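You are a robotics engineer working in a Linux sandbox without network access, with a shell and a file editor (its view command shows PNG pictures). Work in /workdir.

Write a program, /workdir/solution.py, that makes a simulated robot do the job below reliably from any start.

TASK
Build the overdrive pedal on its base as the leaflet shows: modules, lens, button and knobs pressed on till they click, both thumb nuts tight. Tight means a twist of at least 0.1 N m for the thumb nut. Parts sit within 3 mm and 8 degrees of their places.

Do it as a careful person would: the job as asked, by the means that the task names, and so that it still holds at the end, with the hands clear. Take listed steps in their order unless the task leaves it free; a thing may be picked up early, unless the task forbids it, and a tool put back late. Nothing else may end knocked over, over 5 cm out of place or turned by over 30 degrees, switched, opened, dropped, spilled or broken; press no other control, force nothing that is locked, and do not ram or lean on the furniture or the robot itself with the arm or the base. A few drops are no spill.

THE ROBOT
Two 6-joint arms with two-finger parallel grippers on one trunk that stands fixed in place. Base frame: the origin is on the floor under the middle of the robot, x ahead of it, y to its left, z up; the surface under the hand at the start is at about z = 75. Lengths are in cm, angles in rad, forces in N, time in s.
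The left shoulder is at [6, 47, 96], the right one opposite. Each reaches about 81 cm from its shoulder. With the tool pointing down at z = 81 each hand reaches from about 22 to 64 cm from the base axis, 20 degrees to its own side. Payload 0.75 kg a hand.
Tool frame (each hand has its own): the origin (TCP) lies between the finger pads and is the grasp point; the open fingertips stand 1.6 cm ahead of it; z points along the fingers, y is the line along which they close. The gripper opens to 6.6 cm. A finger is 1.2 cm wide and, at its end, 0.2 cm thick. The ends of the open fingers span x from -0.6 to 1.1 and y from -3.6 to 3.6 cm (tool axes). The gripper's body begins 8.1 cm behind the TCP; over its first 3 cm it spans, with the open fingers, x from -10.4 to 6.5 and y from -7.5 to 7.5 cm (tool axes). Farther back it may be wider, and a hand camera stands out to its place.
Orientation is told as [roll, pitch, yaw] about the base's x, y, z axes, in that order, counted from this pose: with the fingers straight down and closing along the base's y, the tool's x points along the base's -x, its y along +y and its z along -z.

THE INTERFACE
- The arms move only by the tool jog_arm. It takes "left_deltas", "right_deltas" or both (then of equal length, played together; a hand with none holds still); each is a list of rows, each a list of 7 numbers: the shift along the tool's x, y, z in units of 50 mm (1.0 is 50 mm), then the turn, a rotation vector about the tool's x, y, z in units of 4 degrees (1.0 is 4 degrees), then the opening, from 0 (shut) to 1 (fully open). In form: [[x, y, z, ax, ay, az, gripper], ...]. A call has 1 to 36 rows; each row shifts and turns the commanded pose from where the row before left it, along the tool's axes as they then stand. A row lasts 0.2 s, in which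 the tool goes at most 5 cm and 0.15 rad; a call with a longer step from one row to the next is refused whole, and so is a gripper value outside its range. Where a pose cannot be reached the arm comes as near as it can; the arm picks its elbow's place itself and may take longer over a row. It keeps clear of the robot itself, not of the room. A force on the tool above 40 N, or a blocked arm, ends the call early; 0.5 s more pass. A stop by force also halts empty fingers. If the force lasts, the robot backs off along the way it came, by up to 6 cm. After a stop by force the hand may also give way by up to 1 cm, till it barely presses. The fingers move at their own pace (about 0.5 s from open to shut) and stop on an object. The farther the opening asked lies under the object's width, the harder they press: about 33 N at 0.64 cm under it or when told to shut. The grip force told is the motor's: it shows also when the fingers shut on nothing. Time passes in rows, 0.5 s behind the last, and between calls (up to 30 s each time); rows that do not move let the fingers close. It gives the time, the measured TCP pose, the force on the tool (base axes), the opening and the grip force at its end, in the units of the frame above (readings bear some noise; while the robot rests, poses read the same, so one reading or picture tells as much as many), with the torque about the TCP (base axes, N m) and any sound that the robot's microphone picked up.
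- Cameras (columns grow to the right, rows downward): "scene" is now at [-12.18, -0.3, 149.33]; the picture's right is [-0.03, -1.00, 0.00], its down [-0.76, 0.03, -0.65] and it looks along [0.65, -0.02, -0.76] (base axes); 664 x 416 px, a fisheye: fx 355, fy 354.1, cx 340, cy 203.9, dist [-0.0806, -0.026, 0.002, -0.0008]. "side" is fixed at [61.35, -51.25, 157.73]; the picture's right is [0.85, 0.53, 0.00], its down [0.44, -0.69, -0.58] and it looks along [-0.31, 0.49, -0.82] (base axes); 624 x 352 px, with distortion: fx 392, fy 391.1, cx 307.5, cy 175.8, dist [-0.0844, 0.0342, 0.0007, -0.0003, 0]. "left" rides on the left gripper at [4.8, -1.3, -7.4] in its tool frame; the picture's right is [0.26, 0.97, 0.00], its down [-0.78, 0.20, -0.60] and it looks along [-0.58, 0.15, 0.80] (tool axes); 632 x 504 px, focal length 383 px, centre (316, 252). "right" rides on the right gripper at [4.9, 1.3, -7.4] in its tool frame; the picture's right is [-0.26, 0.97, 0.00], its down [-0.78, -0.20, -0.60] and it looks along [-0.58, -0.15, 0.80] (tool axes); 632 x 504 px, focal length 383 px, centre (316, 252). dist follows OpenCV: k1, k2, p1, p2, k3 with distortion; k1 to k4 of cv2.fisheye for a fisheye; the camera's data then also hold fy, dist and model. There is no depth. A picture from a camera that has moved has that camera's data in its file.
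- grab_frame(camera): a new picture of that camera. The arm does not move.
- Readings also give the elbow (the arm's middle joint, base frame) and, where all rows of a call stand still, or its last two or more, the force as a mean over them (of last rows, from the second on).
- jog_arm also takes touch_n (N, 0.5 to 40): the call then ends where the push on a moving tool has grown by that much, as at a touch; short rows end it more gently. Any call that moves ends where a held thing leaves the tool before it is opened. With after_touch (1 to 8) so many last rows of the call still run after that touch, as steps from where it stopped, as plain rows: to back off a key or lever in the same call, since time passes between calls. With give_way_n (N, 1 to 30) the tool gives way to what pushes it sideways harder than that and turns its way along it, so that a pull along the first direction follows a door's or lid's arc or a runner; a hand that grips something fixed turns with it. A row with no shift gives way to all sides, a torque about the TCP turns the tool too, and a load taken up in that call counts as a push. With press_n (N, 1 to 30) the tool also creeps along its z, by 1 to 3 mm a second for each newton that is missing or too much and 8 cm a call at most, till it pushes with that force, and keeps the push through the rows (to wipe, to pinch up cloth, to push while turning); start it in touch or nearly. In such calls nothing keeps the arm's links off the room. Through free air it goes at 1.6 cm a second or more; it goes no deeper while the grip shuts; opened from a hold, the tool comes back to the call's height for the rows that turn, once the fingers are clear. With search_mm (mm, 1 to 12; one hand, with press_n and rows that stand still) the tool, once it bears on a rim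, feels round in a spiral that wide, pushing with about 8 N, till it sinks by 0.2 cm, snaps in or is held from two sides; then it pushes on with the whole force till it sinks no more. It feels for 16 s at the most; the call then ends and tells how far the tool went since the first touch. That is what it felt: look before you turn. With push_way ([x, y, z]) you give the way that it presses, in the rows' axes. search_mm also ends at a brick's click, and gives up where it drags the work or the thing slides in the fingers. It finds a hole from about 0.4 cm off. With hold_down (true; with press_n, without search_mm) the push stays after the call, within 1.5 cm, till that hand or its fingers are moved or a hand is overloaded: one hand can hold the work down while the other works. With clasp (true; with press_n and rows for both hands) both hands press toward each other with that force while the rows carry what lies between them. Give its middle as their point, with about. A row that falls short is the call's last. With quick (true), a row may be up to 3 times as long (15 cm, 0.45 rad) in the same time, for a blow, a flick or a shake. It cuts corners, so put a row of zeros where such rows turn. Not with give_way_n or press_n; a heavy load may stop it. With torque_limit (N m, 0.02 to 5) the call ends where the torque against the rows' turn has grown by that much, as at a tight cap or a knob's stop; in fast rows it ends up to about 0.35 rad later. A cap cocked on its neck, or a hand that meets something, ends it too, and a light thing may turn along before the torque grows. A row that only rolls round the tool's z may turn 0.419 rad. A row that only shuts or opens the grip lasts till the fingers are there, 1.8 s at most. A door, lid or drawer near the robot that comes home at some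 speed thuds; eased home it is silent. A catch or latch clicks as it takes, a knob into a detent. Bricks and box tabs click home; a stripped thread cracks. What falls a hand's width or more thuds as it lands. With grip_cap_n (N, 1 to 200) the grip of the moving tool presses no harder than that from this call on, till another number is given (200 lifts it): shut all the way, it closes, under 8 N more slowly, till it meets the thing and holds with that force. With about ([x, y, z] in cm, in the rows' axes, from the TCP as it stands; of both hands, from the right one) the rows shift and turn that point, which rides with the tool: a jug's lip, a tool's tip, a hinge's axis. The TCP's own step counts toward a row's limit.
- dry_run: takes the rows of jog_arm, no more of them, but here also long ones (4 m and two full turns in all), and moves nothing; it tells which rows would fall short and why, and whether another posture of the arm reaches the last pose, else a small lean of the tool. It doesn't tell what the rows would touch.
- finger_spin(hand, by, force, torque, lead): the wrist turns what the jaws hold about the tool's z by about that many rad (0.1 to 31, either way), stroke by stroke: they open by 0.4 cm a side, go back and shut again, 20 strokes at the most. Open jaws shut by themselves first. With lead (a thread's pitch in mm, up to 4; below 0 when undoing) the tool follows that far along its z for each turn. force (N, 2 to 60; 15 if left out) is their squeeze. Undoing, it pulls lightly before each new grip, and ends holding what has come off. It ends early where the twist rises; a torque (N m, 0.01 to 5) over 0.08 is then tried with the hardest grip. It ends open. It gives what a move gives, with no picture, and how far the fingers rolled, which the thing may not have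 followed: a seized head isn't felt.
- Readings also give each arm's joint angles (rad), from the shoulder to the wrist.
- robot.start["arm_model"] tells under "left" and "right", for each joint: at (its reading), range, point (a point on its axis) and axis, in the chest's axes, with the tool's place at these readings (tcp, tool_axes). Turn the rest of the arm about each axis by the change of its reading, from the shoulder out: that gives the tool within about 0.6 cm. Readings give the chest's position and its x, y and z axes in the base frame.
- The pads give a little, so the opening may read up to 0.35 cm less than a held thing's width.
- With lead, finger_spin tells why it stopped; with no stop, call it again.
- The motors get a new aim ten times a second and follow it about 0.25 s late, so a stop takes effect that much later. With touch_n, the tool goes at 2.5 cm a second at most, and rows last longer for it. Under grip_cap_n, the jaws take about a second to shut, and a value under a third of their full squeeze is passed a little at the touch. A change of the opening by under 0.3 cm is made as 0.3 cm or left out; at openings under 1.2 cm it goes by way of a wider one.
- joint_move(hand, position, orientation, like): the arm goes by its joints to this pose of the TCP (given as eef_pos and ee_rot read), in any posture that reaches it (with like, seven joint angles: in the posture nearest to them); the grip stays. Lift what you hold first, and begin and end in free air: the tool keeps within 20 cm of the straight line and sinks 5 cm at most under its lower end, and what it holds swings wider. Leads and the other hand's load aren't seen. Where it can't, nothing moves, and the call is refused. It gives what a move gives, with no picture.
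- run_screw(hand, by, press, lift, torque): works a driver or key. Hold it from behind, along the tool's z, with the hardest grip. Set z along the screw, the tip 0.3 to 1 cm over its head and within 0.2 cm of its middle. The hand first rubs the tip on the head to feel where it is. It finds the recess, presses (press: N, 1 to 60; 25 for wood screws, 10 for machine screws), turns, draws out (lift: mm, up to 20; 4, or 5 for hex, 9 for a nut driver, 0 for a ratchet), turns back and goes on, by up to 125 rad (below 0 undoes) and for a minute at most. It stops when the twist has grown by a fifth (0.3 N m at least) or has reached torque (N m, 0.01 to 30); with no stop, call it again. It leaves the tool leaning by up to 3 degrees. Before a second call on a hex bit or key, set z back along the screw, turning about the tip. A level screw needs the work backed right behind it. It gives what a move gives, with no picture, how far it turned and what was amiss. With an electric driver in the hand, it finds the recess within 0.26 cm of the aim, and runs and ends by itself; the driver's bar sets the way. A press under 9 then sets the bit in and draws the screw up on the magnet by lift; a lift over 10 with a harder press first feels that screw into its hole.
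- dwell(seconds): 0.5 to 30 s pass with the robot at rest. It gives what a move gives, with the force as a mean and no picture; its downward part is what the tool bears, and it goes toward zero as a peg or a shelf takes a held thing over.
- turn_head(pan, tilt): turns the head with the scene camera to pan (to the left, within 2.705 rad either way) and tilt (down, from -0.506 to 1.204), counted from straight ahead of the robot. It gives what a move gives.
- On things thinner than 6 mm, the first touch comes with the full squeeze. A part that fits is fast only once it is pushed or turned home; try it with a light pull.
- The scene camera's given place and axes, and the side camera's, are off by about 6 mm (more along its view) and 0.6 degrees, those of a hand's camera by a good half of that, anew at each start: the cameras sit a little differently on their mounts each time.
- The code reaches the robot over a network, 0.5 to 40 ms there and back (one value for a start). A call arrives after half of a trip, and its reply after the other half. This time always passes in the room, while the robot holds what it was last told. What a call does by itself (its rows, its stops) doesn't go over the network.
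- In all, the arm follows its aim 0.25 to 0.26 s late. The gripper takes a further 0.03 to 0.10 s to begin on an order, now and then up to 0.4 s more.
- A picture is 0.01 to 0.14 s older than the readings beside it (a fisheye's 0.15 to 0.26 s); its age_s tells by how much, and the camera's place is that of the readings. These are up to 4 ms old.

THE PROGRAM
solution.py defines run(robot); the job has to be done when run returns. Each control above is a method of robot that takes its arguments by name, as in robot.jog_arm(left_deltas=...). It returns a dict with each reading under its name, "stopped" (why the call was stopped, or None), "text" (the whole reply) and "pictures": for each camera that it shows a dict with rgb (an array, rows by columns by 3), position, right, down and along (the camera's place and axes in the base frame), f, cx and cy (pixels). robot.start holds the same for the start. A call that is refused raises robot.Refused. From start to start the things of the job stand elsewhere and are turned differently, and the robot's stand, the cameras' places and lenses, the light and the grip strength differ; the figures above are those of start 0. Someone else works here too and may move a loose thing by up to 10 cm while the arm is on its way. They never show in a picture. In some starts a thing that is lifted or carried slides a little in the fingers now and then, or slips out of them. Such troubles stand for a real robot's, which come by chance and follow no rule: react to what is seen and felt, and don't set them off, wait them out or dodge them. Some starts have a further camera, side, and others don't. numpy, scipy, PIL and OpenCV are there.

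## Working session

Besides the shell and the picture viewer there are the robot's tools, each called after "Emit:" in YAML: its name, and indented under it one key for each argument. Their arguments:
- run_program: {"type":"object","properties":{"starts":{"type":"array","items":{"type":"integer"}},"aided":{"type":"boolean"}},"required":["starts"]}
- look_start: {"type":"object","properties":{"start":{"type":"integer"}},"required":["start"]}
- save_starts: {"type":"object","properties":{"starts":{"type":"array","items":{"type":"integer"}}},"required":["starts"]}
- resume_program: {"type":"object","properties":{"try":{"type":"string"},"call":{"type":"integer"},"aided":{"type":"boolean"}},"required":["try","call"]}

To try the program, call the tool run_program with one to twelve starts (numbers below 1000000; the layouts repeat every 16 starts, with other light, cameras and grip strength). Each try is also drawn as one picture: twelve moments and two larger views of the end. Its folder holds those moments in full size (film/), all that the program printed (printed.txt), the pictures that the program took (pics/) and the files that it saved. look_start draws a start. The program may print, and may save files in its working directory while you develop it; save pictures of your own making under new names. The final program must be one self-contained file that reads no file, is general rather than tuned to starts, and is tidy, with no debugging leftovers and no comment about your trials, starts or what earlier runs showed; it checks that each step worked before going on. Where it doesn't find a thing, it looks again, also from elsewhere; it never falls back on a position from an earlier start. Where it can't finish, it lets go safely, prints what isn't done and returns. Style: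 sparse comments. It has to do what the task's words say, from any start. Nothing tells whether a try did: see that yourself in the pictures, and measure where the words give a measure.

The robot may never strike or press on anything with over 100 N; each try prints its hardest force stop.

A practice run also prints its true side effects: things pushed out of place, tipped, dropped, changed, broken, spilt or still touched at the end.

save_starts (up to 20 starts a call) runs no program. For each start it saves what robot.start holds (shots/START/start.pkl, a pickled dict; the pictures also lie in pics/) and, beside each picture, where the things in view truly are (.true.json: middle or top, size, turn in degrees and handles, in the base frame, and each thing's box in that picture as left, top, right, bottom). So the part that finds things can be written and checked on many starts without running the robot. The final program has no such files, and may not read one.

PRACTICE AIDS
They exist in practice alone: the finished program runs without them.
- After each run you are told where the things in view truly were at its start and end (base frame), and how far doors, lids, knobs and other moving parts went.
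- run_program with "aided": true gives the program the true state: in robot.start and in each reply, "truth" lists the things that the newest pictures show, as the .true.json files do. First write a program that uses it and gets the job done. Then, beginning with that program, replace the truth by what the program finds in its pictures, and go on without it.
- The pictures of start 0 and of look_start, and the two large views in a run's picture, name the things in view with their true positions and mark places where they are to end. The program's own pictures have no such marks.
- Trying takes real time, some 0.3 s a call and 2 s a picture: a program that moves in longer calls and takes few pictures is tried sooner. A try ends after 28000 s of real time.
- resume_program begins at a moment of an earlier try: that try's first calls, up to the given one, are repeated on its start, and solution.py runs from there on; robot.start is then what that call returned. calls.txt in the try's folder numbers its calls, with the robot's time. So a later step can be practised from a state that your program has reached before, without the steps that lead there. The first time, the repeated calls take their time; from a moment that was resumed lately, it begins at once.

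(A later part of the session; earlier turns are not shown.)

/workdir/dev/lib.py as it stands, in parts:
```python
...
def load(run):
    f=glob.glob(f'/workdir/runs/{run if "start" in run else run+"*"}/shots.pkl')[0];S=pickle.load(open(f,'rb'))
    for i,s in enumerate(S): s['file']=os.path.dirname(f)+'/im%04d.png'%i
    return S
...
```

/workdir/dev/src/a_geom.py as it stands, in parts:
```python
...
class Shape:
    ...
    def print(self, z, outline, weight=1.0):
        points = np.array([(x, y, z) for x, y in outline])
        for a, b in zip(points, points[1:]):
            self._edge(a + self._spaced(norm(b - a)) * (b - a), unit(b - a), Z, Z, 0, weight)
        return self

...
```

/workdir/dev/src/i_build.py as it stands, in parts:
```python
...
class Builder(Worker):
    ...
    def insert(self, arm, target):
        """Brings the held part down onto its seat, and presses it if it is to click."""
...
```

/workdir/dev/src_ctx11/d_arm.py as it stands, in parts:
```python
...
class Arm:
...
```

```bash
cd /workdir; sed -n 418,445p runs/046_start122/log.txt | cut -c1-230; sed -n 660,680p runs/046_start122/calls.txt | cut -c1-200; sed -n 140,250p dev/src/d_arm.py
```

```text
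[1917 c679 p225] move blue module right final 1.02 (34.7,-4.6) yaw -178 pitch -0 st 51.2 -> (42.9,-3.5) yaw 89 pitch 0 st 57.2 w 2.0 open 3.2 hold [0.36 0.   1.42] ('T', [34.9, -4.2, 76.6], -177.0, 0)
[1922 c681 p226]   sight blue module 0.98 [ 0.41 -0.08 -0.04 -0.01 -0.14  0.3 ] 0.15
[1924 c683 p227]   sight blue module 0.99 [ 0.02  0.77 -0.05 -0.04 -0.17  0.46] 0.15
[1935 c695 p227]   at grip [ 6.35  0.83 -9.83  1.45 -2.77 -0.98] [ 0.7 -1.2  0.3]
[1935 c695 p227]   gripped 3.19 2.0 0.0 [ 6.35  0.83 -9.83  1.45 -2.77 -0.98]
[1937 c697 p227] TROUBLE the blue module was not caught 
[1938 c697 p227] move blue module right final 2.21 (34.8,-4.6) yaw 3 pitch 23 st 47.1 -> (42.9,-4.1) yaw 89 pitch 23 st 51.0 w 2.0 open 3.2 hold [0.36 0.   1.61] ('T', [34.9, -4.2, 76.6], -177.0, 0)
[1945 c699 p228]   sight blue module 1.05 [-0.9  -0.85  0.14  0.01  0.02 -0.58] 0.05
[1947 c701 p229]   sight blue module 1.05 [-0.36  0.    0.14  0.11  0.03  0.16] 0.05
[1960 c713 p229]   at grip [13.63  2.69  2.94  1.81 -4.28 -2.01] [-1.   0.4  0.6]
[1961 c714 p229]   gripped 0.0 2.0 25.5 [26.07  6.56  5.25  3.68 -8.13 -3.62]
[1963 c716 p229] TROUBLE the blue module was not caught 
[1964 c716 p229] move blue module left final 2.26 (34.7,-4.7) yaw 2 pitch 23 st 56.0 -> (42.9,-3.6) yaw -91 pitch 23 st 56.7 w 2.0 open 3.2 hold [0.36 0.   1.61] ('T', [34.9, -4.2, 76.6], -177.0, 0)
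[1972 c719 p230]   sight blue module 1.05 [ 0.4  -0.14  0.1  -0.03 -0.02  0.12] 0.05
[1974 c721 p231]   sight blue module 1.01 [ 0.2   0.25  0.   -0.1   0.11  0.25] 0.05
[1975 c722 p231]   at grip [-0.07  0.32  0.08  0.14  0.04 -0.18] [-0.9  0.9  1.4]
[1976 c723 p231]   gripped 1.87 2.0 33.2 [-0.19 -0.84 -1.03 -0.25 -0.01 -0.51]
[1979 c725 p232]   gauge blue module 0.7 42.3 [-0.32  0.04 -2.14  0.01 -0.64 -0.06] width 1.87
[1992 c727 p232]   watcher at [ 51.36 -15.8   88.01] 125.0 35.0
[1994 c729 p234]   locate [0.52 0.74] [42. 23.] 0.71 [312. 610.] moved [-1.24 -0.15 -1.16] hold [-0.32  0.03  0.79 -0.03  0.98  0.03]
[1994 c729 p234]    near [-0.68 -0.45 13.91  1.    0.21 -0.09] ('T', [42.7, -3.3, 80.5], 90.0, 1)
[1997 c732 p236]   locate [0.67 0.73] [42. 26.] 0.72 [298. 573.] moved [ 0.42 -0.7   1.78] hold [ 0.02 -0.07 -0.07  0.01  0.12 -0.  ]
[2001 c735 p238]   locate [0.75 0.69] [31. 22.] 0.69 [279. 563.] moved [ 0.01  0.68 -0.74] hold [0.03 0.04 0.05 0.   0.16 0.01]
[2001 c735 p238]    above [-0.69  0.46 -2.22  0.23  0.05 -0.08] ('T', [42.7, -3.2, 79.9], 89.0, 17) (-1, -1)
[2005 c736 p238]    dip [-0.19  0.07  1.29] [-1.5  1.5  0.7]
[2027 c739 p240]   locate [0.57 0.69] [31. 13.] 0.7 [275. 525.] moved [-0.02 -1.18  0.63] hold [-0.14  0.02 -0.07 -0.01 -0.02  0.02]
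[2027 c739 p240]    TUCK [ 0.19 -0.16 -0.98 -0.25 -0.35 -0.16] ('T', [42.7, -3.2, 79.3], 90.0, 1) [-2.8  4.   3.3]
[2031 c741 p242]   locate [0.57 0.53] [31.  8.] 0.7 [277. 531.] moved [ 0.03 -0.16 -0.06] hold [-0.    0.01 -0.01 -0.01 -0.01  0.01]
660 1128.4 s jog_arm
661 1130.7 s jog_arm
662 1134.8 s jog_arm
663 1134.8 s grab_frame
664 1136.6 s jog_arm
665 1136.6 s grab_frame
666 1138.1 s jog_arm
667 1139.4 s jog_arm
668 1141.0 s jog_arm
669 1142.3 s jog_arm
670 1143.7 s jog_arm
671 1145.0 s jog_arm
672 1146.3 s jog_arm
673 1147.7 s jog_arm
674 1149.0 s jog_arm
675 1150.4 s jog_arm
676 1151.7 s jog_arm
677 1153.0 s jog_arm
678 1154.0 s jog_arm
679 1155.9 s jog_arm
680 1163.3 s jog_arm
            T = T @ twist(row)
            rows.append([*map(float, row / np.repeat((5, 4 * DEG), 3)), float(np.clip(self.opening / 6.6, 0, 1))])
        self.read(self.robot.jog_arm(**{self.name + "_deltas": rows}, **options))
        text, self.aim = self.reply["text"], self.refine(T, aim, lambda q: self.chain(q)[0])
        sounds = "".join(line for line in text.splitlines() if "heard" in line)
        self.clicked = (self.clicked or "snap" in sounds or "click" in sounds) and "pop" not in sounds
        self.popped |= "pop" in sounds
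        stopped = bool(self.reply["stopped"]) or "out of reach" in text or abs(aim - self.q).max() > 0.25
        if stopped:
            self.aim, self.lag, self.gain = self.q, self.SAG, 0.7
        if self.held and self.width < self.clasp - 0.35:
            thing, self.held = self.held, None
            raise Lost(thing)
        return stopped

    def send(self, aims, **options):
        knots, aims = [self.aim] + list(aims), []
        for a, b in zip(knots, knots[1:]):
            step = gap(self.chain(a)[0], self.chain(b)[0])
            aims += list(np.linspace(a, b, int(max(norm(step[:3]) / 4.5, norm(step[3:]) / 0.135)) + 2)[1:])
        calls = [aims[i:i + 36] for i in range(0, len(aims), 36)]
        return any(self.play([self.chain(q)[0] for q in call], call[-1], **options) for call in calls)

    def follow(self, path, pace=3.5, free=True, **options):
        """Goes through these joint angles, with the aim ahead by what friction takes, and eases out at the end."""
        knots, steps = [self.q] + list(path), []
        for a, b in zip(knots, knots[1:]):
            poses = [self.chain(a + (b - a) * t)[0] for t in np.linspace(0, 1, 7)]
            moves = np.array([gap(A, B) for A, B in zip(poses, poses[1:])])
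            length, angle = norm(moves[:, :3], axis=1).max(), norm(moves[:, 3:], axis=1).max()
            n = int(6 * max(length / pace, angle / min(0.11, pace / 4))) + 1
            steps += [a + (b - a) * (i + 1) / n for i in range(n)]
        last = ([self.q] + steps)[-2]
        steps[-1:] = [last + (steps[-1] - last) * t for t in (0.55, 0.85, 1, 1)]
        start, before, aims, slack = self.q, self.q, [], self.slack
        side = np.clip((self.aim - self.q - self.lag) / self.friction, -1, 1) * (abs(steps[-1] - start) > 5e-4)
        for q in steps:
            side = np.clip(side + (q - before) / 5e-4, -1, 1)
            slack = np.clip(slack + (q - before) / self.PLAY, -1, 1)
            aims.append(q + self.lag + side * self.friction)
            before = q
        stopped = self.send(aims, **options)
        small = len(path) == 1 and abs(self.q - start).max() <= 0.1
        self.slack = np.clip(self.slack + (self.q - start) / self.PLAY, -1, 1) if small else slack
        if free and not stopped and not self.bears:
            short = np.clip(steps[-1] - self.q, -0.04 * self.gain, 0.04 * self.gain) * (abs(side) == 1)
            MOVES.append((self.name, start, steps[-1], self.q, self.aim, side, len(steps), self.force, self.reply[self.name + "_ft_torque"]))  # dev
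            self.lag = np.clip(self.lag + self.gain * short, self.SAG - 0.03, self.SAG + 0.03)
            if self.gain == 0.2:
                self.friction = np.clip(self.friction + 0.06 * short * side, 0.5 * self.FRICTION, 1.6 * self.FRICTION)
            self.gain = max(self.gain / (1 + 0.6 * self.gain), 0.2)
        return stopped

    def line(self, T, pace=3.5, **options):
        here = self.tool()
        way = gap(here, T)
        n = int(max(norm(way[:3]) / 1.5, norm(way[3:]) / 0.1)) + 1
        return self.follow([self.joints(nudge(here, way * (i + 1) / n)) for i in range(n)], pace, **options)

    def settle(self, T, close=0.05, tries=9):
        """Creeps up on a pose till the readings agree with it, asking less with each try."""
        for close in close + 0.01 * np.arange(tries):
            miss = gap(self.tool(), T)
            near = norm(miss[:3] * (1, 1, 0.5)) < close and norm(miss[3:]) < close * 0.25
            if near or self.bears and miss[2] < 0:
                break
            goal = self.joints(T)
            self.follow([self.joints(T, np.clip(self.slack + (goal - self.q) / self.PLAY, -1, 1))])

    def roll(self, angle, pace, **options):
        """Turns the last joint alone."""
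        T, angles = self.chain(self.aim)[0], np.linspace(0, angle, int(abs(angle) / pace) + 2)[1:]
        return self.play([T @ turn(Z * a) for a in angles], self.aim - self.side * angle * np.eye(6)[5], **options)

    def relax(self):
        """Takes the strain off the joints, so that they stay where they are."""
        self.send([self.q + self.lag])

    def grip(self, opening, **options):
        self.opening = opening
        self.send([self.q + self.lag] * 2, **options)

    def push(self, forces, **options):
        """Presses straight down where the tool is, with one force for each row."""
        T, axes, pivots = self.chain(self.q)
        levers = -np.cross(axes, apply(T, np.array([PAD, 0, TIP])) - pivots)[:, 2]
        return self.send([self.q + self.lag + levers * force / self.STIFFNESS for force in forces], **options)

    def pieces(self, T, width):
        """The gripper's shapes and their poses."""
        return [(PALMS[self.side], T)] + [(shapes[s], T @ shift(0, s * width / 2, 0))
                                          for s in (1, -1) for shapes in (FINGERS, KNUCKLES)]

    def bones(self, q):
        pivots = self.chain(q)[2]
        return np.vstack([np.linspace(pivots[1], pivots[2], 7), np.linspace(pivots[2], pivots[4], 9)])


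class Calibration:
    """Finds both arms' errors and the pedal's pose from sightings of the pedal."""

    def __init__(self, arms, pedal):
        self.arms, self.guess, self.sightings = arms, pedal, []
        self.usual = np.r_[Arm.USUAL, Arm.USUAL, np.zeros(4)]
        self.spread = np.r_[Arm.SPREAD, Arm.SPREAD, 3, 3, 0.3, 0.1]
        self.x, self.cov = self.usual.copy(), np.diag(self.spread ** 2)

    def pedal(self, x=None):
        x = (self.x if x is None else x)[-4:]
        return nudge(self.guess, np.r_[x[:3], 0, 0, x[3]])
```

```bash
cd /workdir/dev; cat > /tmp/t4.py <<'EOF'
import sys;sys.path.insert(0,'/workdir/dev')
from lib import *
M=pickle.load(open('/workdir/runs/046_start122/moves.pkl','rb'))
R=[m for m in M if m[0]=='right']
d=np.array([abs(m[4]-m[3]).max() for m in R]);k=np.argmax(d>0.045)
np.set_printoptions(precision=2)
for i in range(max(k-22,0),k+34):
    n,start,goal,q,aim,side,ns,F,Tq=R[i];print(i,ns,'q',q,'goal-q',((goal-q)*1e3).round().astype(int),'aim-q',((aim-q)*1e3).round().astype(int),side.round().astype(int))
EOF
python /tmp/t4.py; grep -rh "joints allow" /workdir/runs/0[12]*/log.txt | head -3 | cut -c1-400
```

```text
141 9 q [ 0.37  0.46  2.23  1.56  0.83 -2.62] goal-q [ 0 12 -4 -4  4  5] aim-q [  2 -17   3  -6   0   7] [ 0 -1  1 -1 -1  1]
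142 31 q [ 0.96  0.82  1.33 -0.36  1.56 -0.57] goal-q [ 0 -4 -2 -1  4  4] aim-q [ 3 -2  4  1  2  7] [ 0  1  1  1 -1  1]
143 5 q [ 0.96  0.85  1.32 -0.36  1.54 -0.54] goal-q [ 1 -7  6  0 -4  2] aim-q [-6 -6 -2  3 -6  6] [-1  1 -1  1 -1  1]
144 5 q [ 0.96  0.87  1.33 -0.35  1.5  -0.53] goal-q [ 0 -2  3 -2  0  0] aim-q [ 4 -4  9  1 -3  4] [ 1  1  1  1 -1  1]
145 4 q [ 0.96  0.87  1.33 -0.36  1.5  -0.53] goal-q [ 0 -1 -2  1  0  0] aim-q [  5 -31   6  -2  -2   1] [ 1 -1  1 -1 -1  0]
146 4 q [ 0.96  0.87  1.33 -0.36  1.5  -0.53] goal-q [ 0  2 -2  1  0  0] aim-q [ -1 -27  -8   3   2   3] [ 0 -1 -1  1  1  1]
147 7 q [ 0.96  0.82  1.33 -0.35  1.54 -0.55] goal-q [ 0  1  0 -1 -3  2] aim-q [  2 -28   6   1  -1  -4] [ 0 -1  1  1  1 -1]
148 32 q [ 1.33  0.79  1.68 -1.38  0.99  2.28] goal-q [ 1 -1 -2  0  1  1] aim-q [ 5 -2 -8 -3 -2  6] [ 1  1 -1 -1 -1  1]
149 7 q [ 1.33  0.82  1.68 -1.4   1.    2.32] goal-q [  3  13  -5 -13  -1  21] aim-q [  9  11 -12 -15   1  25] [ 1  1 -1 -1  1  1]
150 4 q [ 1.33  0.82  1.68 -1.4   1.    2.32] goal-q [  3  12  -5 -13   1  20] aim-q [ 10  12 -13 -17   2  27] [ 1  1 -1 -1  1  1]
151 4 q [ 1.33  0.82  1.67 -1.4   1.    2.32] goal-q [  3  11  -3 -13   1  20] aim-q [ 11  14 -12 -19   2  28] [ 1  1 -1 -1  1  1]
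152 9 q [ 1.33  0.73  1.69 -1.34  1.01  2.2 ] goal-q [  0  11   5 -22   0  33] aim-q [  4 -14   9 -24   1  33] [ 0 -1  1  1  1 -1]
153 19 q [ 0.96  0.76  1.24 -0.    1.15  0.9 ] goal-q [  5  -6  10   4 -26  -4] aim-q [ -1   0  16   1 -29  -2] [-1  1  1  1 -1 -1]
154 8 q [1.01 0.58 1.14 0.21 1.57 0.93] goal-q [ -1 -11  26   8 -31 -12] aim-q [  8 -35  17   5 -30  -1] [ 1 -1 -1  1  1  1]
155 6 q [0.84 0.58 1.13 0.18 1.62 0.77] goal-q [  1   1  21   6 -39 -11] aim-q [ -3 -26  30  -1 -40 -11] [-1 -1  1 -1  1 -1]
156 10 q [0.98 0.72 0.92 0.07 1.6  0.21] goal-q [  2 -20  33   3 -30  -4] aim-q [ 11 -16  28  -2 -37  -6] [ 1  1 -1 -1 -1 -1]
157 10 q [ 1.    0.76  0.83 -0.11  1.79 -0.47] goal-q [ -1 -22  41   5 -32   2] aim-q [  9 -21  38   0 -37  -1] [ 1  1 -1 -1  1 -1]
158 24 q [0.97 0.54 1.22 0.25 1.37 1.55] goal-q [  1  -9  26   6 -30  -9] aim-q [ -3 -38  39   7 -40  -3] [-1 -1  1  1 -1  1]
159 16 q [ 1.23  0.68  1.64 -1.06  0.85  1.91] goal-q [  2  12  -7 -21   3  30] aim-q [ 11  11   7 -24  -9  34] [ 1  1  1 -1 -1  1]
160 5 q [ 1.23  0.71  1.65 -1.11  0.83  1.97] goal-q [  0  11  -8 -23  -1  29] aim-q [ 10  11   5 -27 -12  36] [ 1  1  1 -1 -1  1]
161 4 q [ 1.23  0.71  1.65 -1.11  0.81  1.96] goal-q [  5  10  -7 -27   7  36] aim-q [  1  12  -9 -33  -5  44] [-1  1 -1 -1 -1  1]
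162 4 q [ 1.23  0.71  1.65 -1.12  0.82  1.97] goal-q [ -2   8  -7 -12   4  24] aim-q [  9  13 -10 -20  -3  34] [ 1  1 -1 -1  1  1]
163 5 q [ 1.23  0.75  1.64 -1.14  0.81  2.  ] goal-q [  1   7  -5 -20   3  35] aim-q [ -1  13 -10 -30  -7  46] [-1  1 -1 -1 -1  1]
164 4 q [ 1.23  0.75  1.64 -1.14  0.81  2.  ] goal-q [  1   4   0 -19  -1  28] aim-q [ 10  12  -7 -30  -6  41] [ 1  1 -1 -1  1  1]
165 4 q [ 1.23  0.75  1.64 -1.14  0.81  2.01] goal-q [  0   1   0 -15  -2  24] aim-q [ 11  10  -4 -27 -10  39] [ 1  1 -1 -1 -1  1]
166 4 q [ 1.23  0.76  1.64 -1.14  0.81  2.01] goal-q [  1   0   0 -15   2  23] aim-q [ 11   9   7 -29  -7  40] [ 1  1  1 -1 -1  1]
167 4 q [ 1.23  0.75  1.64 -1.15  0.81  2.01] goal-q [  0   3  -4 -11   2  19] aim-q [ 11 -12   0 -27  -3  38] [ 1  0  0 -1  1  1]
168 4 q [ 1.23  0.75  1.64 -1.15  0.81  2.02] goal-q [ 0  3 -4 -6  2 13] aim-q [ 11  13 -11 -24  -3  32] [ 1  1 -1 -1  1  1]
169 4 q [ 1.23  0.75  1.64 -1.15  0.81  2.02] goal-q [ 0  3 -2 -4  2 12] aim-q [ 10  13 -10 -23  -3  33] [ 1  1 -1 -1  1  1]
170 7 q [ 1.23  0.7   1.65 -1.11  0.83  1.95] goal-q [ 0  6 -1 -7 -5 12] aim-q [ 10 -18   7 -20 -10  25] [ 1 -1  1  1  1 -1]
171 29 q [0.71 1.05 0.97 0.11 1.9  0.13] goal-q [  0  -8   5  19 -14 -21] aim-q [ -2   4  -4   4 -22   3] [-1  1 -1  1 -1  1]
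172 7 q [0.71 1.07 0.98 0.1  1.87 0.12] goal-q [  0  -3   2  20 -22 -20] aim-q [  8   6  10   7 -32  -6] [ 1  1  1  1 -1 -1]
173 4 q [0.71 1.07 0.98 0.11 1.87 0.12] goal-q [  0  -2   1  16 -20 -18] aim-q [  8 -26  10   4 -32  -6] [ 1 -1  1  1 -1 -1]
174 4 q [0.71 1.06 0.98 0.11 1.86 0.12] goal-q [  0   1   1  16 -10 -18] aim-q [  7 -22  10   6 -24  -8] [ 0 -1  1  1 -1 -1]
175 9 q [0.71 1.01 0.98 0.09 1.93 0.15] goal-q [ -1  -5   9   5 -11 -15] aim-q [  6 -29  18  -3 -21   3] [ 0 -1  1  1  1  1]
176 11 q [ 0.77  0.44  1.82 -0.01  0.87  0.18] goal-q [ -3   8   7  12 -17  -9] aim-q [  8 -17  18  -2 -35   7] [ 1 -1  1 -1 -1  1]
177 7 q [ 0.77  0.48  1.84 -0.01  0.83  0.19] goal-q [  0   0   3   7 -16  -2] aim-q [ -2   9  16   1 -36   4] [-1  1  1  1 -1 -1]
178 4 q [ 0.77  0.48  1.84 -0.01  0.82  0.19] goal-q [-1  0 -1  7 -9 -5] aim-q [ -3   5  13   3 -30   0] [-1  1  1  1 -1 -1]
179 4 q [ 0.77  0.48  1.84 -0.01  0.82  0.19] goal-q [ -1   0   6   7 -12  -6] aim-q [ -4   4   2   5 -35  -2] [-1  1 -1  1 -1 -1]
180 5 q [ 0.77  0.51  1.85 -0.01  0.78  0.19] goal-q [-1  3 -4  3 -5 -6] aim-q [ -4  12  10   2 -29  -4] [-1  1  1  1 -1 -1]
181 4 q [ 0.77  0.52  1.84 -0.    0.79  0.18] goal-q [ -1  -1   6   1 -14  -4] aim-q [ -3   9   2   0 -39  -2] [-1  1 -1  1 -1 -1]
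182 7 q [ 0.77  0.46  1.83 -0.01  0.86  0.19] goal-q [ -1   6   5   4 -11  -3] aim-q [  5 -17   3   3 -32  -2] [ 0 -1 -1  1  1 -1]
183 20 q [ 0.89  0.98  0.82 -0.01  1.35 -0.73] goal-q [  0 -22  16   0 -10  -6] aim-q [ -3 -12  32  -1 -38   4] [-1  1  1  1 -1  1]
184 5 q [ 0.88  0.95  0.89  0.01  1.28 -0.75] goal-q [ -1 -21  22   3 -16  -4] aim-q [ -4 -44  39   2 -46  -4] [-1 -1  1  1 -1 -1]
185 7 q [ 0.86  0.71  1.36  0.09  0.75 -0.83] goal-q [-1 -2 -3  4 -2 -4] aim-q [ -4 -26  16   4 -34  -5] [-1 -1  1  1 -1 -1]
186 7 q [ 0.88  0.93  0.87  0.    1.31 -0.75] goal-q [ -1 -15  13   5  -4  -2] aim-q [  7 -40  15   1 -29   5] [ 1 -1 -1  0  1  1]
187 38 q [0.7  0.65 1.54 0.79 0.66 1.66] goal-q [  0  -1  -4  36   9 -41] aim-q [ -4   5  15  37 -24 -43] [-1  1  1  1 -1 -1]
188 5 q [0.7  0.68 1.53 0.81 0.64 1.63] goal-q [  0   2  -4  48  11 -56] aim-q [  0   8  -1  50 -19 -60] [ 0  1 -1  1 -1 -1]
189 4 q [0.7  0.69 1.53 0.83 0.65 1.61] goal-q [ -1  -1   0  33   6 -32] aim-q [  8   5   2  37 -19 -38] [ 1  1 -1  1  1 -1]
190 4 q [0.7  0.68 1.53 0.83 0.65 1.62] goal-q [ -2   7  -3  33   6 -37] aim-q [ -5 -20  12  38 -17 -45] [-1 -1  1  1  1 -1]
191 5 q [0.7  0.71 1.53 0.85 0.63 1.59] goal-q [  0  -1   0  41   2 -48] aim-q [ -4   6   2  49 -25 -58] [-1  1 -1  1 -1 -1]
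192 4 q [0.7  0.71 1.53 0.86 0.63 1.57] goal-q [  0  -1   0  26   2 -31] aim-q [ -5 -20   8  35 -20 -41] [-1 -1  0  1  1 -1]
193 4 q [0.7  0.71 1.53 0.86 0.63 1.57] goal-q [  1   4   0  28   0 -30] aim-q [ -3 -22  10  38 -21 -43] [-1 -1  0  1  1 -1]
194 4 q [0.7  0.71 1.53 0.87 0.63 1.57] goal-q [ -1   0  -1  26   6 -26] aim-q [  8   7   9  38 -19 -41] [ 1  1  0  1  0 -1]
195 4 q [0.7  0.71 1.53 0.86 0.63 1.57] goal-q [  0   0  -1  27   1 -31] aim-q [ -2 -12   1  41 -20 -47] [-1  0 -1  1  1 -1]
196 4 q [0.7  0.71 1.53 0.87 0.63 1.57] goal-q [ -1   1   0  19   6 -28] aim-q [ -1  -6   1  34 -14 -45] [ 0  0 -1  1  1 -1]
[2 c1 p0]   < jog_arm {} None right joints allow a turn about the tool's z of: [2.967, -2.967]
[2 c2 p0]   < jog_arm {} None left joints allow a turn about the tool's z of: [4.014, -2.094]
[8 c4 p1]   < jog_arm {} None left joints allow a turn about the tool's z of: [2.967, -2.967]
```

```bash
cd /workdir/dev; cat > t_drift.py <<'EOF'
import sys;sys.path.insert(0,'/workdir/dev')
from lib import *
np.set_printoptions(precision=2)
ALL=[]
for d in sorted(glob.glob('/workdir/runs/%s_start*'%sys.argv[1])):
    M=pickle.load(open(d+'/moves.pkl','rb'))
    for name in('left','right'):
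        R=[m for m in M if m[0]==name]
        if len(R)<20: continue
        e=np.array([(m[4]-m[3]-m[5]*Arm.FRICTION-Arm.SAG)*1e3 for m in R]);ALL.append(e)
        med=np.array([np.median(abs(e[i:i+15]).max(1)) for i in range(len(R)-8)])
        if med.max()>16:
            k=int(np.argmax(med>16));k+=int(np.argmax(abs(e[k:]).max(1)>14))
            print(d[-12:],name,len(R),'from',k,'n',int((med>16).sum()),'max',med.max().round(),'q',R[k][3],'steps',R[k][6],e[k-1].round().astype(int),e[k].round().astype(int),e[k+1].round().astype(int))
A=np.vstack(ALL);print(np.percentile(A,[1,5,25,50,75,95,99],axis=0).round(1))
EOF
python t_drift.py '04[0-6]'
```

```text
/040_start20 left 199 from 164 n 32 max 23.0 q [ 0.31 -0.3   2.2  -0.09  1.21 -0.03] steps 14 [  0  -1   4  -2  -2 -10] [ -4  31 -15 -11  14 -11] [  0  13  -8   7   9 -15]
/040_start20 right 207 from 141 n 43 max 32.0 q [ 0.78  0.81  1.11  0.04  0.96 -0.02] steps 6 [ -1 -13  -6  -2   0   6] [ -1  -4 -15   2   2   2] [  0  -6 -14   3   5   7]
/040_start25 left 287 from 45 n 114 max 28.0 q [ 0.85  0.89  0.89 -0.06  1.41  0.06] steps 24 [ -2   0   1 -13   1  10] [ -1 -15   9   0  -6   3] [ -1 -12   6   1  -3  -1]
/040_start25 right 171 from 55 n 88 max 34.0 q [ 0.28 -0.28  2.17 -0.    1.28  0.02] steps 16 [-1  2  5  6  0 -4] [  5  17  -3 -10   5   6] [ 0  6 -2  4  2 -3]
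/040_start26 left 150 from 134 n 10 max 25.0 q [ 0.81  0.77  1.17 -0.05  1.24  0.29] steps 4 [-5 -3 -4 -1  2 -3] [ -3   9  -6  -1   4 -15] [ -2  11  -8   0   7 -14]
/040_start26 right 253 from 184 n 49 max 28.0 q [ 0.8   0.74  1.23 -0.01  1.17 -2.54] steps 4 [  3 -13  10   6  -9  -6] [  4 -15   7   5  -4   0] [  2 -13  12   6 -10   1]
/040_start33 left 155 from 39 n 16 max 27.0 q [ 0.38  0.51  1.99  1.03  0.41 -1.5 ] steps 5 [  0  -4   4  -7 -12  -3] [  0  -4  -3 -21  -8  15] [ -2  -6  -2 -25   0  20]
/040_start33 right 248 from 184 n 41 max 25.0 q [0.29 0.45 1.83 0.04 0.88 0.04] steps 11 [ 0  1  4  0 -2  7] [  1  -4  21 -16  -9  23] [  0   1  10 -20   4  31]
/040_start34 left 187 from 171 n 10 max 32.0 q [ 0.74  0.9   0.94 -0.01  1.31  0.24] steps 4 [  0   4   3  -5   0 -13] [  4   5  -3  -6  -1 -14] [  3   3   2   1   3 -16]
/040_start34 right 254 from 44 n 35 max 21.0 q [ 0.77  1.    0.87  0.34  1.01 -1.01] steps 23 [ 0 -9  4  3 -2  1] [ -5 -16   5   5 -11  -2] [  2 -14   7   0 -12   0]
/040_start35 left 205 from 189 n 10 max 25.0 q [0.79 0.73 1.24 0.02 1.15 0.27] steps 4 [  0   8  -2  -3   6 -10] [  1   6   3   0   1 -17] [ -1   0   1   2   6 -11]
/040_start35 right 195 from 138 n 44 max 23.0 q [ 0.2   0.59  1.58  0.    1.   -0.08] steps 13 [ 0  2 -3  0  3  2] [ -3  -4  14 -18  -1  18] [ -1  -5  18 -19  -4  24]
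/040_start38 left 357 from 278 n 29 max 38.0 q [ 0.24 -0.3   2.2   0.07  1.21 -0.  ] steps 13 [ 0  1  1 -2 -3 -4] [  0  25  -8 -10   3  -4] [ 1 11 -9  1  6 -9]
/040_start44 left 288 from 214 n 24 max 31.0 q [ 0.25 -0.3   2.19  0.04  1.23 -0.07] steps 13 [ 0  3 -3 -1  3 -4] [  3  28  -6 -12   4  -1] [ 1  5 -3  0  4 -9]
/040_start44 right 180 from 128 n 8 max 18.0 q [ 0.88  0.96  0.77 -0.    1.03  0.1 ] steps 22 [-1 -8  6  5 -6 -8] [ -5 -17  15   5 -15  -3] [ -3 -18  20   1 -14   2]
/040_start45 left 302 from 43 n 56 max 41.0 q [0.9  0.94 0.8  0.   1.31 0.11] steps 13 [ 0 -7  2 -1 -2  2] [  1 -20  10   3  -9  -2] [  1 -21   9   0  -8   3]
/040_start45 right 190 from 136 n 9 max 17.0 q [ 0.46  0.47  1.82  0.01  0.59 -0.05] steps 12 [  5  12  -5 -13   4  13] [  0  -1  -5 -19   1  10] [ -2  -2  -1 -14   1  10]
/040_start46 left 237 from 221 n 11 max 22.0 q [ 0.8   0.76  1.19 -0.01  1.21  0.27] steps 4 [ 0 -5 -6 -5 10  2] [ -2   5   4   2  -4 -14] [  0   2   5  -4  -2 -14]
/040_start46 right 248 from 47 n 59 max 27.0 q [ 0.78  0.75  1.14  0.03  1.28 -0.01] steps 13 [ -2  -2 -13   1   9   2] [  0 -18   6   1  -6  -1] [-1 -8  2 -2  1  3]
/041_start48 left 210 from 147 n 16 max 26.0 q [0.28 0.39 2.04 0.08 0.45 0.1 ] steps 5 [ -1  -3  -2 -12   3   6] [  0  -1  -3 -16   2  11] [ -1  -4   3 -17  -8   9]
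/041_start48 right 202 from 132 n 62 max 38.0 q [ 0.87  0.87  0.99 -0.01  1.25 -2.47] steps 4 [  3 -15   1   4   1   0] [  2 -14   2   8  -7  -1] [  1 -14  -2   8  -3   0]
/041_start49 left 152 from 139 n 6 max 26.0 q [ 0.26 -0.3   2.18  0.02  1.27  0.02] steps 15 [ 0 -5  7 -1 -8 -5] [ -3  29 -11  -8   8 -11] [  1   7  -1   2   2 -10]
/041_start49 right 229 from 33 n 51 max 26.0 q [ 0.87  1.02  0.78  0.11  1.26 -0.7 ] steps 17 [ 2 -4 -2  3  3  5] [ -2 -14   7   6  -5   3] [ 0 -5  7  8 -9 -4]
/041_start52 right 198 from 74 n 56 max 44.0 q [ 0.73  1.01  0.83 -0.3   1.07  0.99] steps 15 [ 3 -7 -2  2  4  0] [ -1 -15   3  -2  -9   0] [  0 -15  11  -3  -7   3]
/041_start53 left 195 from 148 n 20 max 21.0 q [ 0.73  0.82  1.53 -1.34  0.37  1.82] steps 4 [ -2  -4   4 -13   4   5] [ -2  -3   1 -27   7  19] [ -2   4   1 -11   0   1]
/041_start53 right 207 from 93 n 91 max 44.0 q [ 0.89  1.01  0.76 -0.04  1.4  -0.66] steps 6 [ 1 -9  4  0 -1  1] [  1 -17  14   5 -13   0] [ -1 -16   6   2  -2   1]
/041_start54 left 358 from 281 n 71 max 43.0 q [ 0.26 -0.3   2.2   0.07  1.2   0.02] steps 12 [  1   7  -6   5   3 -10] [ -9  25  -7  -9   5 -19] [  4   9 -10   0  10  -5]
/041_start54 right 195 from 116 n 14 max 20.0 q [0.78 0.81 1.32 0.02 0.63 0.08] steps 4 [-2 -7  6 -2 -5  6] [ -2  -7   9   1 -15   1] [-1 -6  6 -5 -6  7]
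/041_start55 left 344 from 56 n 97 max 32.0 q [ 0.86  0.87  0.91 -0.05  1.39  0.09] steps 16 [ 1  4  0 -6  2 -1] [  2  -7  16   8 -13  -4] [ 0  0 -1  9  2  0]
/041_start55 right 143 from 104 n 14 max 22.0 q [ 0.25 -0.29  2.2   0.07  1.25  0.01] steps 19 [ 0 -4  2  4 -2 -3] [  4  24 -11 -16  12  12] [ 1  8  1 -9 -7 -3]
/041_start56 left 152 from 139 n 9 max 29.0 q [ 0.28 -0.29  2.19 -0.04  1.26 -0.07] steps 15 [ 0  0 -2 -2  1 -7] [ -3  27  -8 -12   5 -11] [ -2   5  -2  10   6 -23]
/041_start56 right 318 from 191 n 60 max 27.0 q [ 0.87  0.74  1.3   0.04  0.81 -0.69] steps 6 [ 1 -9  2  3 -4  0] [ -1 -19  10   5 -10   0] [  0 -21   7   5  -4   1]
/041_start58 left 153 from 140 n 10 max 35.0 q [ 0.27 -0.29  2.19 -0.04  1.25 -0.01] steps 15 [ 0  5 -6  0  5 -2] [  2  30 -17 -16  14  -5] [  2   9 -11  -4  13  -3]
/041_start58 right 276 from 46 n 28 max 22.0 q [ 0.95  0.69  1.43 -0.12  1.09  2.23] steps 7 [  1 -10   0   0  -1   2] [  0 -15   5   2  -8  -5] [  1 -14   7   6  -6  -5]
/041_start59 left 125 from 112 n 10 max 30.0 q [ 0.29 -0.3   2.19 -0.01  1.24 -0.04] steps 15 [ 0 -1  2  1  2 -5] [ -5  33 -17 -14   9 -13] [ 2 10 -7  0  6 -7]
/041_start59 right 207 from 33 n 7 max 17.0 q [ 0.91  1.04  0.75  0.02  1.26 -0.75] steps 22 [ 0 -3  4  2 -2 -2] [ -1 -16  10   2 -12  -1] [  3 -19  10   2 -20   1]
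/041_start60 left 280 from 216 n 21 max 23.0 q [0.57 0.66 1.37 0.03 1.1  0.22] steps 4 [-2 -8  0  1  2  3] [ -1   6   1   3  -4 -17] [  1   5   5  -1  -3 -16]
/041_start61 left 367 from 254 n 53 max 24.0 q [ 0.82  0.78  1.05  0.04  1.3  -0.76] steps 9 [-1 -6 10 -4 -3  2] [ -1  -9  19  -6 -14   7] [ -2  -3   5 -13  -2  12]
/041_start61 right 239 from 102 n 116 max 24.0 q [0.68 1.06 0.95 0.67 1.53 1.05] steps 7 [ 1 -7  6 -1 -3  0] [  0 -22  12  -3 -10   3] [ 2 -8  7 -3 -2  2]
/041_start63 left 231 from 164 n 23 max 18.0 q [ 0.27 -0.29  2.19  0.    1.21 -0.01] steps 11 [ 0  2  5  0 -2 -4] [ -4  19  -6  -5   5 -16] [ 4  3  1  1  2 -6]
/042_start53 left 185 from 172 n 11 max 26.0 q [ 0.3  -0.3   2.2   0.01  1.16  0.01] steps 15 [ 1  2  3  0 -2 -5] [ -2  30 -14 -13   6  -3] [  1  -3  12  12 -14  -7]
/042_start53 right 203 from 141 n 45 max 31.0 q [ 0.24  0.44  1.85 -0.02  0.86 -0.01] steps 12 [  0  -4   8   0 -10   8] [  1   0  14 -19  -8  23] [  1  -1  12 -21  -1  27]
/042_start55 left 319 from 203 n 29 max 22.0 q [ 0.86  0.86  0.94 -0.04  1.35 -0.44] steps 21 [ 0  9  3 -7  1  6] [  1  -7  19   0 -11  -2] [ -2 -10  17   3  -8  -5]
/042_start66 left 177 from 163 n 7 max 27.0 q [ 0.74  0.86  0.89 -0.01  1.38 -0.04] steps 7 [ 0  4 -3 -2  4 -4] [ 0 -2 17 -1 -9 -5] [  0  30  -9 -15   3   2]
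/042_start66 right 286 from 39 n 91 max 35.0 q [ 0.74  0.91  0.84 -0.    1.4  -0.09] steps 13 [  0 -10   4   2  -2  -2] [  1 -20   7   0  -5   3] [ 0 -5  2 -2 -1 -7]
/042_start67 left 256 from 243 n 10 max 27.0 q [ 0.27 -0.3   2.2   0.04  1.21 -0.02] steps 15 [ 0  3  5 -1 -3 -7] [  1  27 -10 -19   6  -1] [  1   6  -1   6   5 -15]
/042_start67 right 235 from 170 n 62 max 25.0 q [ 0.8   0.77  1.19 -0.02  1.22 -0.28] steps 4 [-2  5  1  1 -2 10] [ 2  6 -3  0  3 15] [ 0  2  1 -1  2  7]
/042_start68 left 243 from 216 n 25 max 22.0 q [ 0.31 -0.29  2.2  -0.09  1.23 -0.03] steps 14 [ 0  3  5 -2  1 -9] [ -6  30 -14  -7   9 -15] [ -5  -5  15  16 -17 -18]
/042_start68 right 236 from 147 n 78 max 35.0 q [ 0.78  0.92  0.81  0.04  1.28 -0.02] steps 13 [ -1 -12   6   2  -8  -4] [ -3 -23  19  -1 -15  -5] [ -3 -22  17   5 -13  -1]
/042_start70 left 357 from 59 n 60 max 39.0 q [ 0.72  0.89  1.    0.04  1.23 -0.8 ] steps 7 [  0 -14   5   0  -4   3] [  0 -16   4   0  -5  -3] [  1 -17   4   0  -6  -1]
/042_start71 left 300 from 78 n 34 max 23.0 q [ 1.    0.94  0.94 -0.04  1.26  0.51] steps 7 [  1 -14   8   5  -9  -2] [  0 -18   3  10  -4  -1] [ 0 -6  3  9  0 -3]
/042_start71 right 145 from 98 n 15 max 26.0 q [ 0.65  0.86  1.22  0.13  0.72 -0.11] steps 4 [  3   0   3 -12  -5   3] [  4  -1   4 -15  -9   4] [  3 -13   5  -9  -3   6]
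/042_start73 left 305 from 201 n 28 max 23.0 q [ 0.85  0.89  0.93 -0.05  1.35 -0.  ] steps 6 [  3 -13  16  12 -12 -14] [  2  -3  10   9   2 -15] [  3 -10  10   9   2 -13]
/042_start73 right 157 from 127 n 13 max 20.0 q [ 0.7   0.8   1.22 -0.02  1.16 -0.04] steps 7 [-1  1  3  9  4 -5] [ 0 -6 18  5 -6 -1] [ 3 -7 15  8 -7 -8]
/042_start76 left 330 from 62 n 69 max 33.0 q [ 1.06  0.87  1.11  0.02  1.19 -0.54] steps 7 [-1 -7  9  5 -5  2] [  0 -18   8   3  -8   0] [ 5 -6 -6  3  6 -2]
/042_start76 right 205 from 100 n 35 max 20.0 q [ 0.78  0.85  1.45  1.46  0.61 -1.97] steps 5 [ -3 -11  10   3   1 -11] [ -2 -12   8  14  -2 -23] [  0 -18  12  11  -2 -16]
/042_start77 left 286 from 236 n 26 max 31.0 q [ 0.27 -0.3   2.2   0.02  1.22 -0.04] steps 12 [ 0  3  3  0  1 -4] [ -2  27 -12  -6  10  -7] [  0   3   1   1   5 -12]
/042_start78 left 215 from 202 n 9 max 32.0 q [ 0.27 -0.3   2.21  0.    1.23 -0.02] steps 15 [ 0  4  1 -1  2 -2] [ -5  30 -14 -13   8 -11] [  1   9  -3   1   0 -11]
/042_start78 right 237 from 180 n 32 max 24.0 q [ 0.18  0.57  1.62  0.07  0.83 -0.13] steps 13 [ 0  2  2  0 -1  6] [  1  -3  12 -25  -6  20] [ -2  -2  13 -25  -5  22]
/042_start79 left 278 from 186 n 51 max 25.0 q [0.55 0.47 1.74 0.   0.93 0.27] steps 4 [  1   2   4   1  -2 -10] [  2   0   8  -5  -1 -15] [  0   2   3  -1   1 -11]
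/042_start79 right 146 from 101 n 19 max 19.0 q [ 0.43  0.57  1.86  0.86  0.42 -1.39] steps 5 [ -3  -2   5  -1  -5 -10] [ -2  -2   5  17 -14 -27] [ -2  -2   5  17 -14 -26]
/043_start73 left 263 from 178 n 17 max 25.0 q [ 0.56  0.49  1.7  -0.05  0.98  0.31] steps 4 [-1  2  4 -2 -2 -4] [  0   3  -1   3   1 -16] [ 1  6 -4  1  4 -6]
/043_start80 left 216 from 198 n 14 max 18.0 q [ 0.23 -0.3   2.2   0.08  1.21  0.03] steps 13 [ 0  4 -3 -1  6 -5] [  0  24 -11 -13   6   0] [ 2  9 -9 -4  8 -2]
/043_start80 right 180 from 116 n 63 max 35.0 q [0.39 0.38 1.96 0.   0.62 0.13] steps 12 [0 1 0 0 3 7] [  4   1  14 -22   0  33] [  4  -3  19 -23  -6  34]
/043_start81 right 313 from 36 n 43 max 19.0 q [ 0.87  1.04  0.77  0.12  1.26 -0.7 ] steps 6 [  1 -12   6   3  -3   1] [  1 -20  18   3 -17  -1] [  1 -16   4   4  -1  -2]
/043_start82 left 183 from 168 n 14 max 31.0 q [ 0.28 -0.31  2.21 -0.01  1.22 -0.07] steps 15 [ 0 -6 12  0 -6 -8] [-12  43 -22  -8   7 -24] [ -1   9  -3  10  10 -21]
/043_start82 right 272 from 53 n 50 max 25.0 q [ 0.76  1.03  0.83  0.33  1.02 -1.  ] steps 6 [  0 -12   4   0  -6   4] [  2 -18  13   2  -6   0] [  0 -22   8   9 -10  -6]
/043_start83 right 192 from 87 n 57 max 28.0 q [ 1.01  0.97  0.98 -0.03  1.24  0.  ] steps 4 [  0 -16   4   4  -8   0] [  0 -17   3   9  -7   1] [  0 -17   3   8  -7  -2]
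/043_start84 left 234 from 201 n 9 max 18.0 q [ 0.3  -0.29  2.2  -0.09  1.22 -0.04] steps 14 [ 0  4  0  0  1 -4] [ -7  31 -15  -8  14 -11] [  0  12 -10   0  13  -5]
/043_start84 right 212 from 116 n 56 max 46.0 q [0.63 0.7  1.44 0.01 0.89 0.1 ] steps 7 [-1 -8  0  6  1 -3] [ -1 -14  -1   3  -1  -1] [-9 -9 -6  3 -5 -7]
/043_start85 left 202 from 115 n 62 max 30.0 q [ 0.99  0.68  1.39 -0.07  0.89  0.53] steps 17 [ 0  2 12 -7 -9 10] [  4   1   7  -1 -19   4] [  0   3   6   0 -16   6]
/043_start85 right 210 from 111 n 60 max 32.0 q [ 0.26 -0.29  2.2  -0.02  1.23 -0.01] steps 15 [  2   1   3 -10  -1   9] [ 16  23  -6 -20   3  24] [  0  10  -6  22   4 -22]
/043_start86 left 321 from 219 n 19 max 24.0 q [ 0.18  0.44  1.92  0.14  0.5  -0.15] steps 7 [ -3  -7   0 -15   0  12] [ -1  -6  -2 -15   1  16] [ -4 -17  11  -2 -13   2]
/043_start87 left 273 from 205 n 34 max 20.0 q [ 0.86  0.87  0.98 -0.05  1.3   2.54] steps 4 [ 0 -7 13  7 -3 -6] [  1 -13  19  10  -6  -9] [  1 -14  19  10  -5 -10]
/043_start88 right 224 from 34 n 19 max 21.0 q [ 0.89  0.98  0.86  0.1   1.15 -0.68] steps 21 [-2 -6  3 -2 -6  2] [ -2 -15   8   0  -2   0] [  0 -15  14  -3 -11   3]
/043_start89 right 146 from 84 n 9 max 27.0 q [ 0.6   0.68  1.53  0.13  0.62 -0.25] steps 7 [ 1  2  1 -6 -5  1] [  1 -11   4 -15  -6  11] [ -5 -14   9  -1 -12  -1]
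/043_start90 left 153 from 134 n 16 max 25.0 q [ 0.8   0.77  1.16 -0.04  1.24  0.28] steps 4 [-1 -6 -1 -3  0 -4] [ -2   7   0  -4  -2 -17] [ -1   5   2   0   1 -22]
/043_start90 right 264 from 45 n 37 max 22.0 q [ 0.95  0.68  1.44 -0.11  1.08  2.22] steps 7 [ 1 -8  5 -3 -2 -1] [  1 -15   5   1  -6  -6] [  0 -14   8   0  -4   0]
/044_start91 right 277 from 31 n 7 max 17.0 q [ 0.91  1.02  0.77  0.02  1.24 -0.75] steps 22 [ 0 -6  3 -6 -3 10] [ -3 -15  15   7  -7  -6] [ -3 -10  10   4  -6  -1]
/044_start92 left 302 from 58 n 11 max 18.0 q [ 1.06  0.9   1.12  0.02  1.14 -0.54] steps 4 [ 2 -4 13 16 -8 -5] [ 1 -4 13 17 -8 -6] [ 0 -4 12 18 -6 -7]
/044_start92 right 264 from 78 n 17 max 17.0 q [ 0.55  0.77  0.83 -0.12  1.48 -0.66] steps 23 [-10 -11   3  -2  -2   3] [ -7 -17  14  -2  -4   4] [ -8 -20   8   1  -3   4]
/044_start93 left 312 from 242 n 35 max 35.0 q [0.64 0.54 1.6  0.02 0.99 0.25] steps 4 [ 1 -6 -1 -4 -1  2] [ -2   4   2   1   3 -19] [  1   4   1  -3   1 -13]
/044_start93 right 235 from 152 n 59 max 25.0 q [ 0.46  0.54  1.83  0.    0.52 -0.06] steps 5 [ -5 -10   8 -12 -10   9] [ -5  -7  13  -3 -15  -4] [ -6  -6   6 -16  -2   8]
/044_start94 right 291 from 49 n 11 max 20.0 q [0.87 1.01 0.8  0.1  1.25 2.41] steps 5 [  1 -12   4  -1  -3   5] [  1 -20  15  -2 -12   2] [  1 -24  12  -1 -10   4]
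/044_start96 left 304 from 40 n 64 max 36.0 q [ 0.22  0.22  2.26  0.3   0.42 -0.46] steps 14 [ 1 -8  6 -3 -4  3] [  3  -4  -1 -25  -4  22] [ -1  -3   1 -15  -8   3]
/044_start96 right 232 from 89 n 33 max 17.0 q [ 0.78  0.22  2.04  0.59  0.33 -0.84] steps 15 [-4  8  1 -3 -4  4] [  1  -4   5  22  -9 -18] [ -3  11  10  -2 -10   0]
/044_start97 right 301 from 38 n 21 max 18.0 q [ 0.87  0.99  0.69  0.12  1.39 -0.69] steps 9 [ 1 -8  4 11 -6 -5] [  0 -25  18   8 -11  -2] [  1 -15   4   8  -2   1]
/044_start98 right 285 from 46 n 7 max 20.0 q [0.79 1.09 0.69 0.19 1.19 2.26] steps 5 [ -1 -11 -12   0   0  -3] [  3 -15   4  -7  -8   8] [  1 -21   2   1  -1   0]
/044_start99 left 239 from 212 n 9 max 18.0 q [ 0.27 -0.3   2.2   0.05  1.2  -0.01] steps 15 [ 0 -1  4  0 -1 -6] [  2  28 -19 -19  13  -7] [ -3   6  -2   9  10 -20]
/044_start99 right 281 from 135 n 71 max 24.0 q [ 0.2   0.59  1.57 -0.01  1.01 -0.05] steps 13 [ 0  6 -7  0  5  6] [  0  -8  25 -19 -10  22] [  0  -5  17 -22  -4  28]
045_start103 left 132 from 117 n 10 max 16.0 q [0.61 0.98 0.75 0.17 1.73 0.63] steps 10 [ 1 -8  4  1 -3  0] [  1 -16  14   0  -9  -3] [  0 -10   9  -3  -3  -2]
045_start104 left 48 from 36 n 3 max 18.0 q [ 0.3   0.5   1.93  0.75  0.37 -1.24] steps 4 [-3 -3  3 -5 -2 -8] [ -1  -6   0 -29  -2  19] [  0  -3  -2 -28  -7  20]
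045_start106 right 85 from 56 n 26 max 21.0 q [ 0.95  0.69  1.43 -0.12  1.09  2.23] steps 7 [  1 -11   5  -2  -4   3] [  0 -17   7   2  -5  -5] [ -2 -13   3   4  -1  -4]
045_start107 right 52 from 34 n 14 max 18.0 q [ 0.91  1.03  0.79  0.03  1.21 -0.76] steps 6 [ -4 -12   5   4   0   1] [ -3 -17  15   1 -11   3] [  1 -21  10   2 -11   2]
045_start110 right 90 from 45 n 42 max 29.0 q [ 1.3   0.56  1.37 -0.59  0.92  1.25] steps 21 [ 3  7  0 -4  0  5] [  2 -15   9  -7  -4  12] [-4  8  0 -3  0 -2]
046_start113 left 133 from 120 n 6 max 27.0 q [ 0.26 -0.3   2.19  0.03  1.26  0.01] steps 15 [  0  -4   8   1 -10  -8] [ -4  27 -10 -16   8  -6] [ -1  -2   5  15 -12 -11]
046_start113 right 232 from 37 n 69 max 26.0 q [ 0.87  1.03  0.78  0.12  1.25 -0.7 ] steps 5 [ -1 -12  -2   2   5   1] [ -1 -20  18   6 -14  -5] [  1 -16   1   9  -1  -5]
046_start115 left 198 from 51 n 19 max 29.0 q [ 0.98  0.95  0.85  0.06  0.84 -0.07] steps 13 [-1 -8 -2 -2 -3  4] [ -1 -18   6   6 -10  -5] [ 5  9 -5 -7  1 10]
046_start115 right 171 from 104 n 64 max 25.0 q [ 0.8   0.75  1.14 -0.02  1.28  0.04] steps 12 [  1 -13   7  -5   0   0] [ -3 -16   7   4  -2  -2] [ -1 -22  18   1 -13   2]
046_start116 right 185 from 112 n 37 max 28.0 q [ 0.78  0.9   0.88  0.04  1.22 -0.02] steps 6 [ -5 -10   7  -8 -10   2] [ -1 -14   7  -4  -8   5] [ -2 -20  12   1 -16   3]
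046_start117 right 93 from 35 n 9 max 18.0 q [ 0.9   1.08  0.71  0.04  1.27 -0.67] steps 5 [  1 -13   2   0  -3   5] [ -1 -21  20   5 -12  -3] [  2 -24  23   0 -20   2]
046_start118 left 489 from 246 n 162 max 38.0 q [0.56 0.65 1.4  0.06 1.07 0.28] steps 4 [  0   5   3  -2  -3 -10] [  0   4   2   1   6 -16] [ 0  0 -1  3  0 -8]
046_start118 right 326 from 115 n 6 max 17.0 q [ 0.26 -0.3   2.21  0.04  1.22  0.04] steps 18 [ -2 -13   1  -5  -8   3] [  6  14  -4 -12   4  11] [  0  -5   2 -26  -4  16]
046_start119 left 307 from 239 n 13 max 17.0 q [ 0.28 -0.29  2.19 -0.04  1.23 -0.  ] steps 11 [-1  3  1 -2 -1 -1] [ 1 18 -3 -3  2 -3] [ 1 -1  5  3  0 -9]
046_start119 right 127 from 85 n 7 max 18.0 q [ 0.69  0.84  1.21 -0.06  0.75  0.31] steps 5 [  0 -14   7   5 -10   3] [  0 -15   2   3 -18   4] [-1 -4  9  0 -7  6]
046_start120 left 153 from 33 n 20 max 36.0 q [ 0.31  0.46  1.93  0.68  0.38 -1.15] steps 15 [  0 -13   0  -4  -3   3] [ -2  -6   4 -26  -6  18] [ -2  -4  -3 -42  -1  31]
046_start120 right 324 from 38 n 90 max 28.0 q [ 0.89  1.    0.84  0.1   1.16 -0.69] steps 6 [ 0 -8  1  6 -1 -5] [ -1 -15   3   6  -2  -4] [ -1 -20  15   8 -11  -5]
046_start121 left 242 from 168 n 19 max 26.0 q [ 0.3  -0.29  2.19 -0.04  1.26 -0.01] steps 11 [  0   6   0   1   3 -10] [-12  23  -8  -1   7 -26] [  5   3  -2  -2   5 -12]
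046_start122 left 157 from 142 n 7 max 25.0 q [ 0.81  0.78  1.16 -0.06  1.23  0.33] steps 4 [ -2   6  -3  -3   0 -12] [  1   8  -1   0   2 -18] [ 0  0  4 -2 -5 -5]
046_start122 right 384 from 48 n 193 max 153.0 q [ 0.89  1.01  0.82  0.1   1.19 -0.77] steps 7 [ 0 -7 -2  1  1  1] [ -3 -17  11   6 -16  -3] [  1 -20   7   7  -6  -3]
046_start123 right 98 from 36 n 5 max 17.0 q [ 0.91  1.05  0.75  0.03  1.23 -0.78] steps 5 [ -1 -11   6   0  -1   0] [  2 -21  23  -1 -16   0] [  1 -18   8   2  -6   0]
[[ -7.7 -23.4 -14.4 -29.  -19.5 -15.8]
 [ -4.2 -17.4  -7.  -16.8 -12.4  -9.1]
 [ -1.3 -10.2  -1.   -5.4  -5.6  -2.4]
 [ -0.   -5.8   2.5  -1.4  -1.9   1. ]
 [  1.2  -1.    6.5   2.1   1.5   4.7]
 [  3.8   9.6  15.8   8.    6.4  15.9]
 [  7.2  22.8  28.7  14.8  11.5  32.3]]
```

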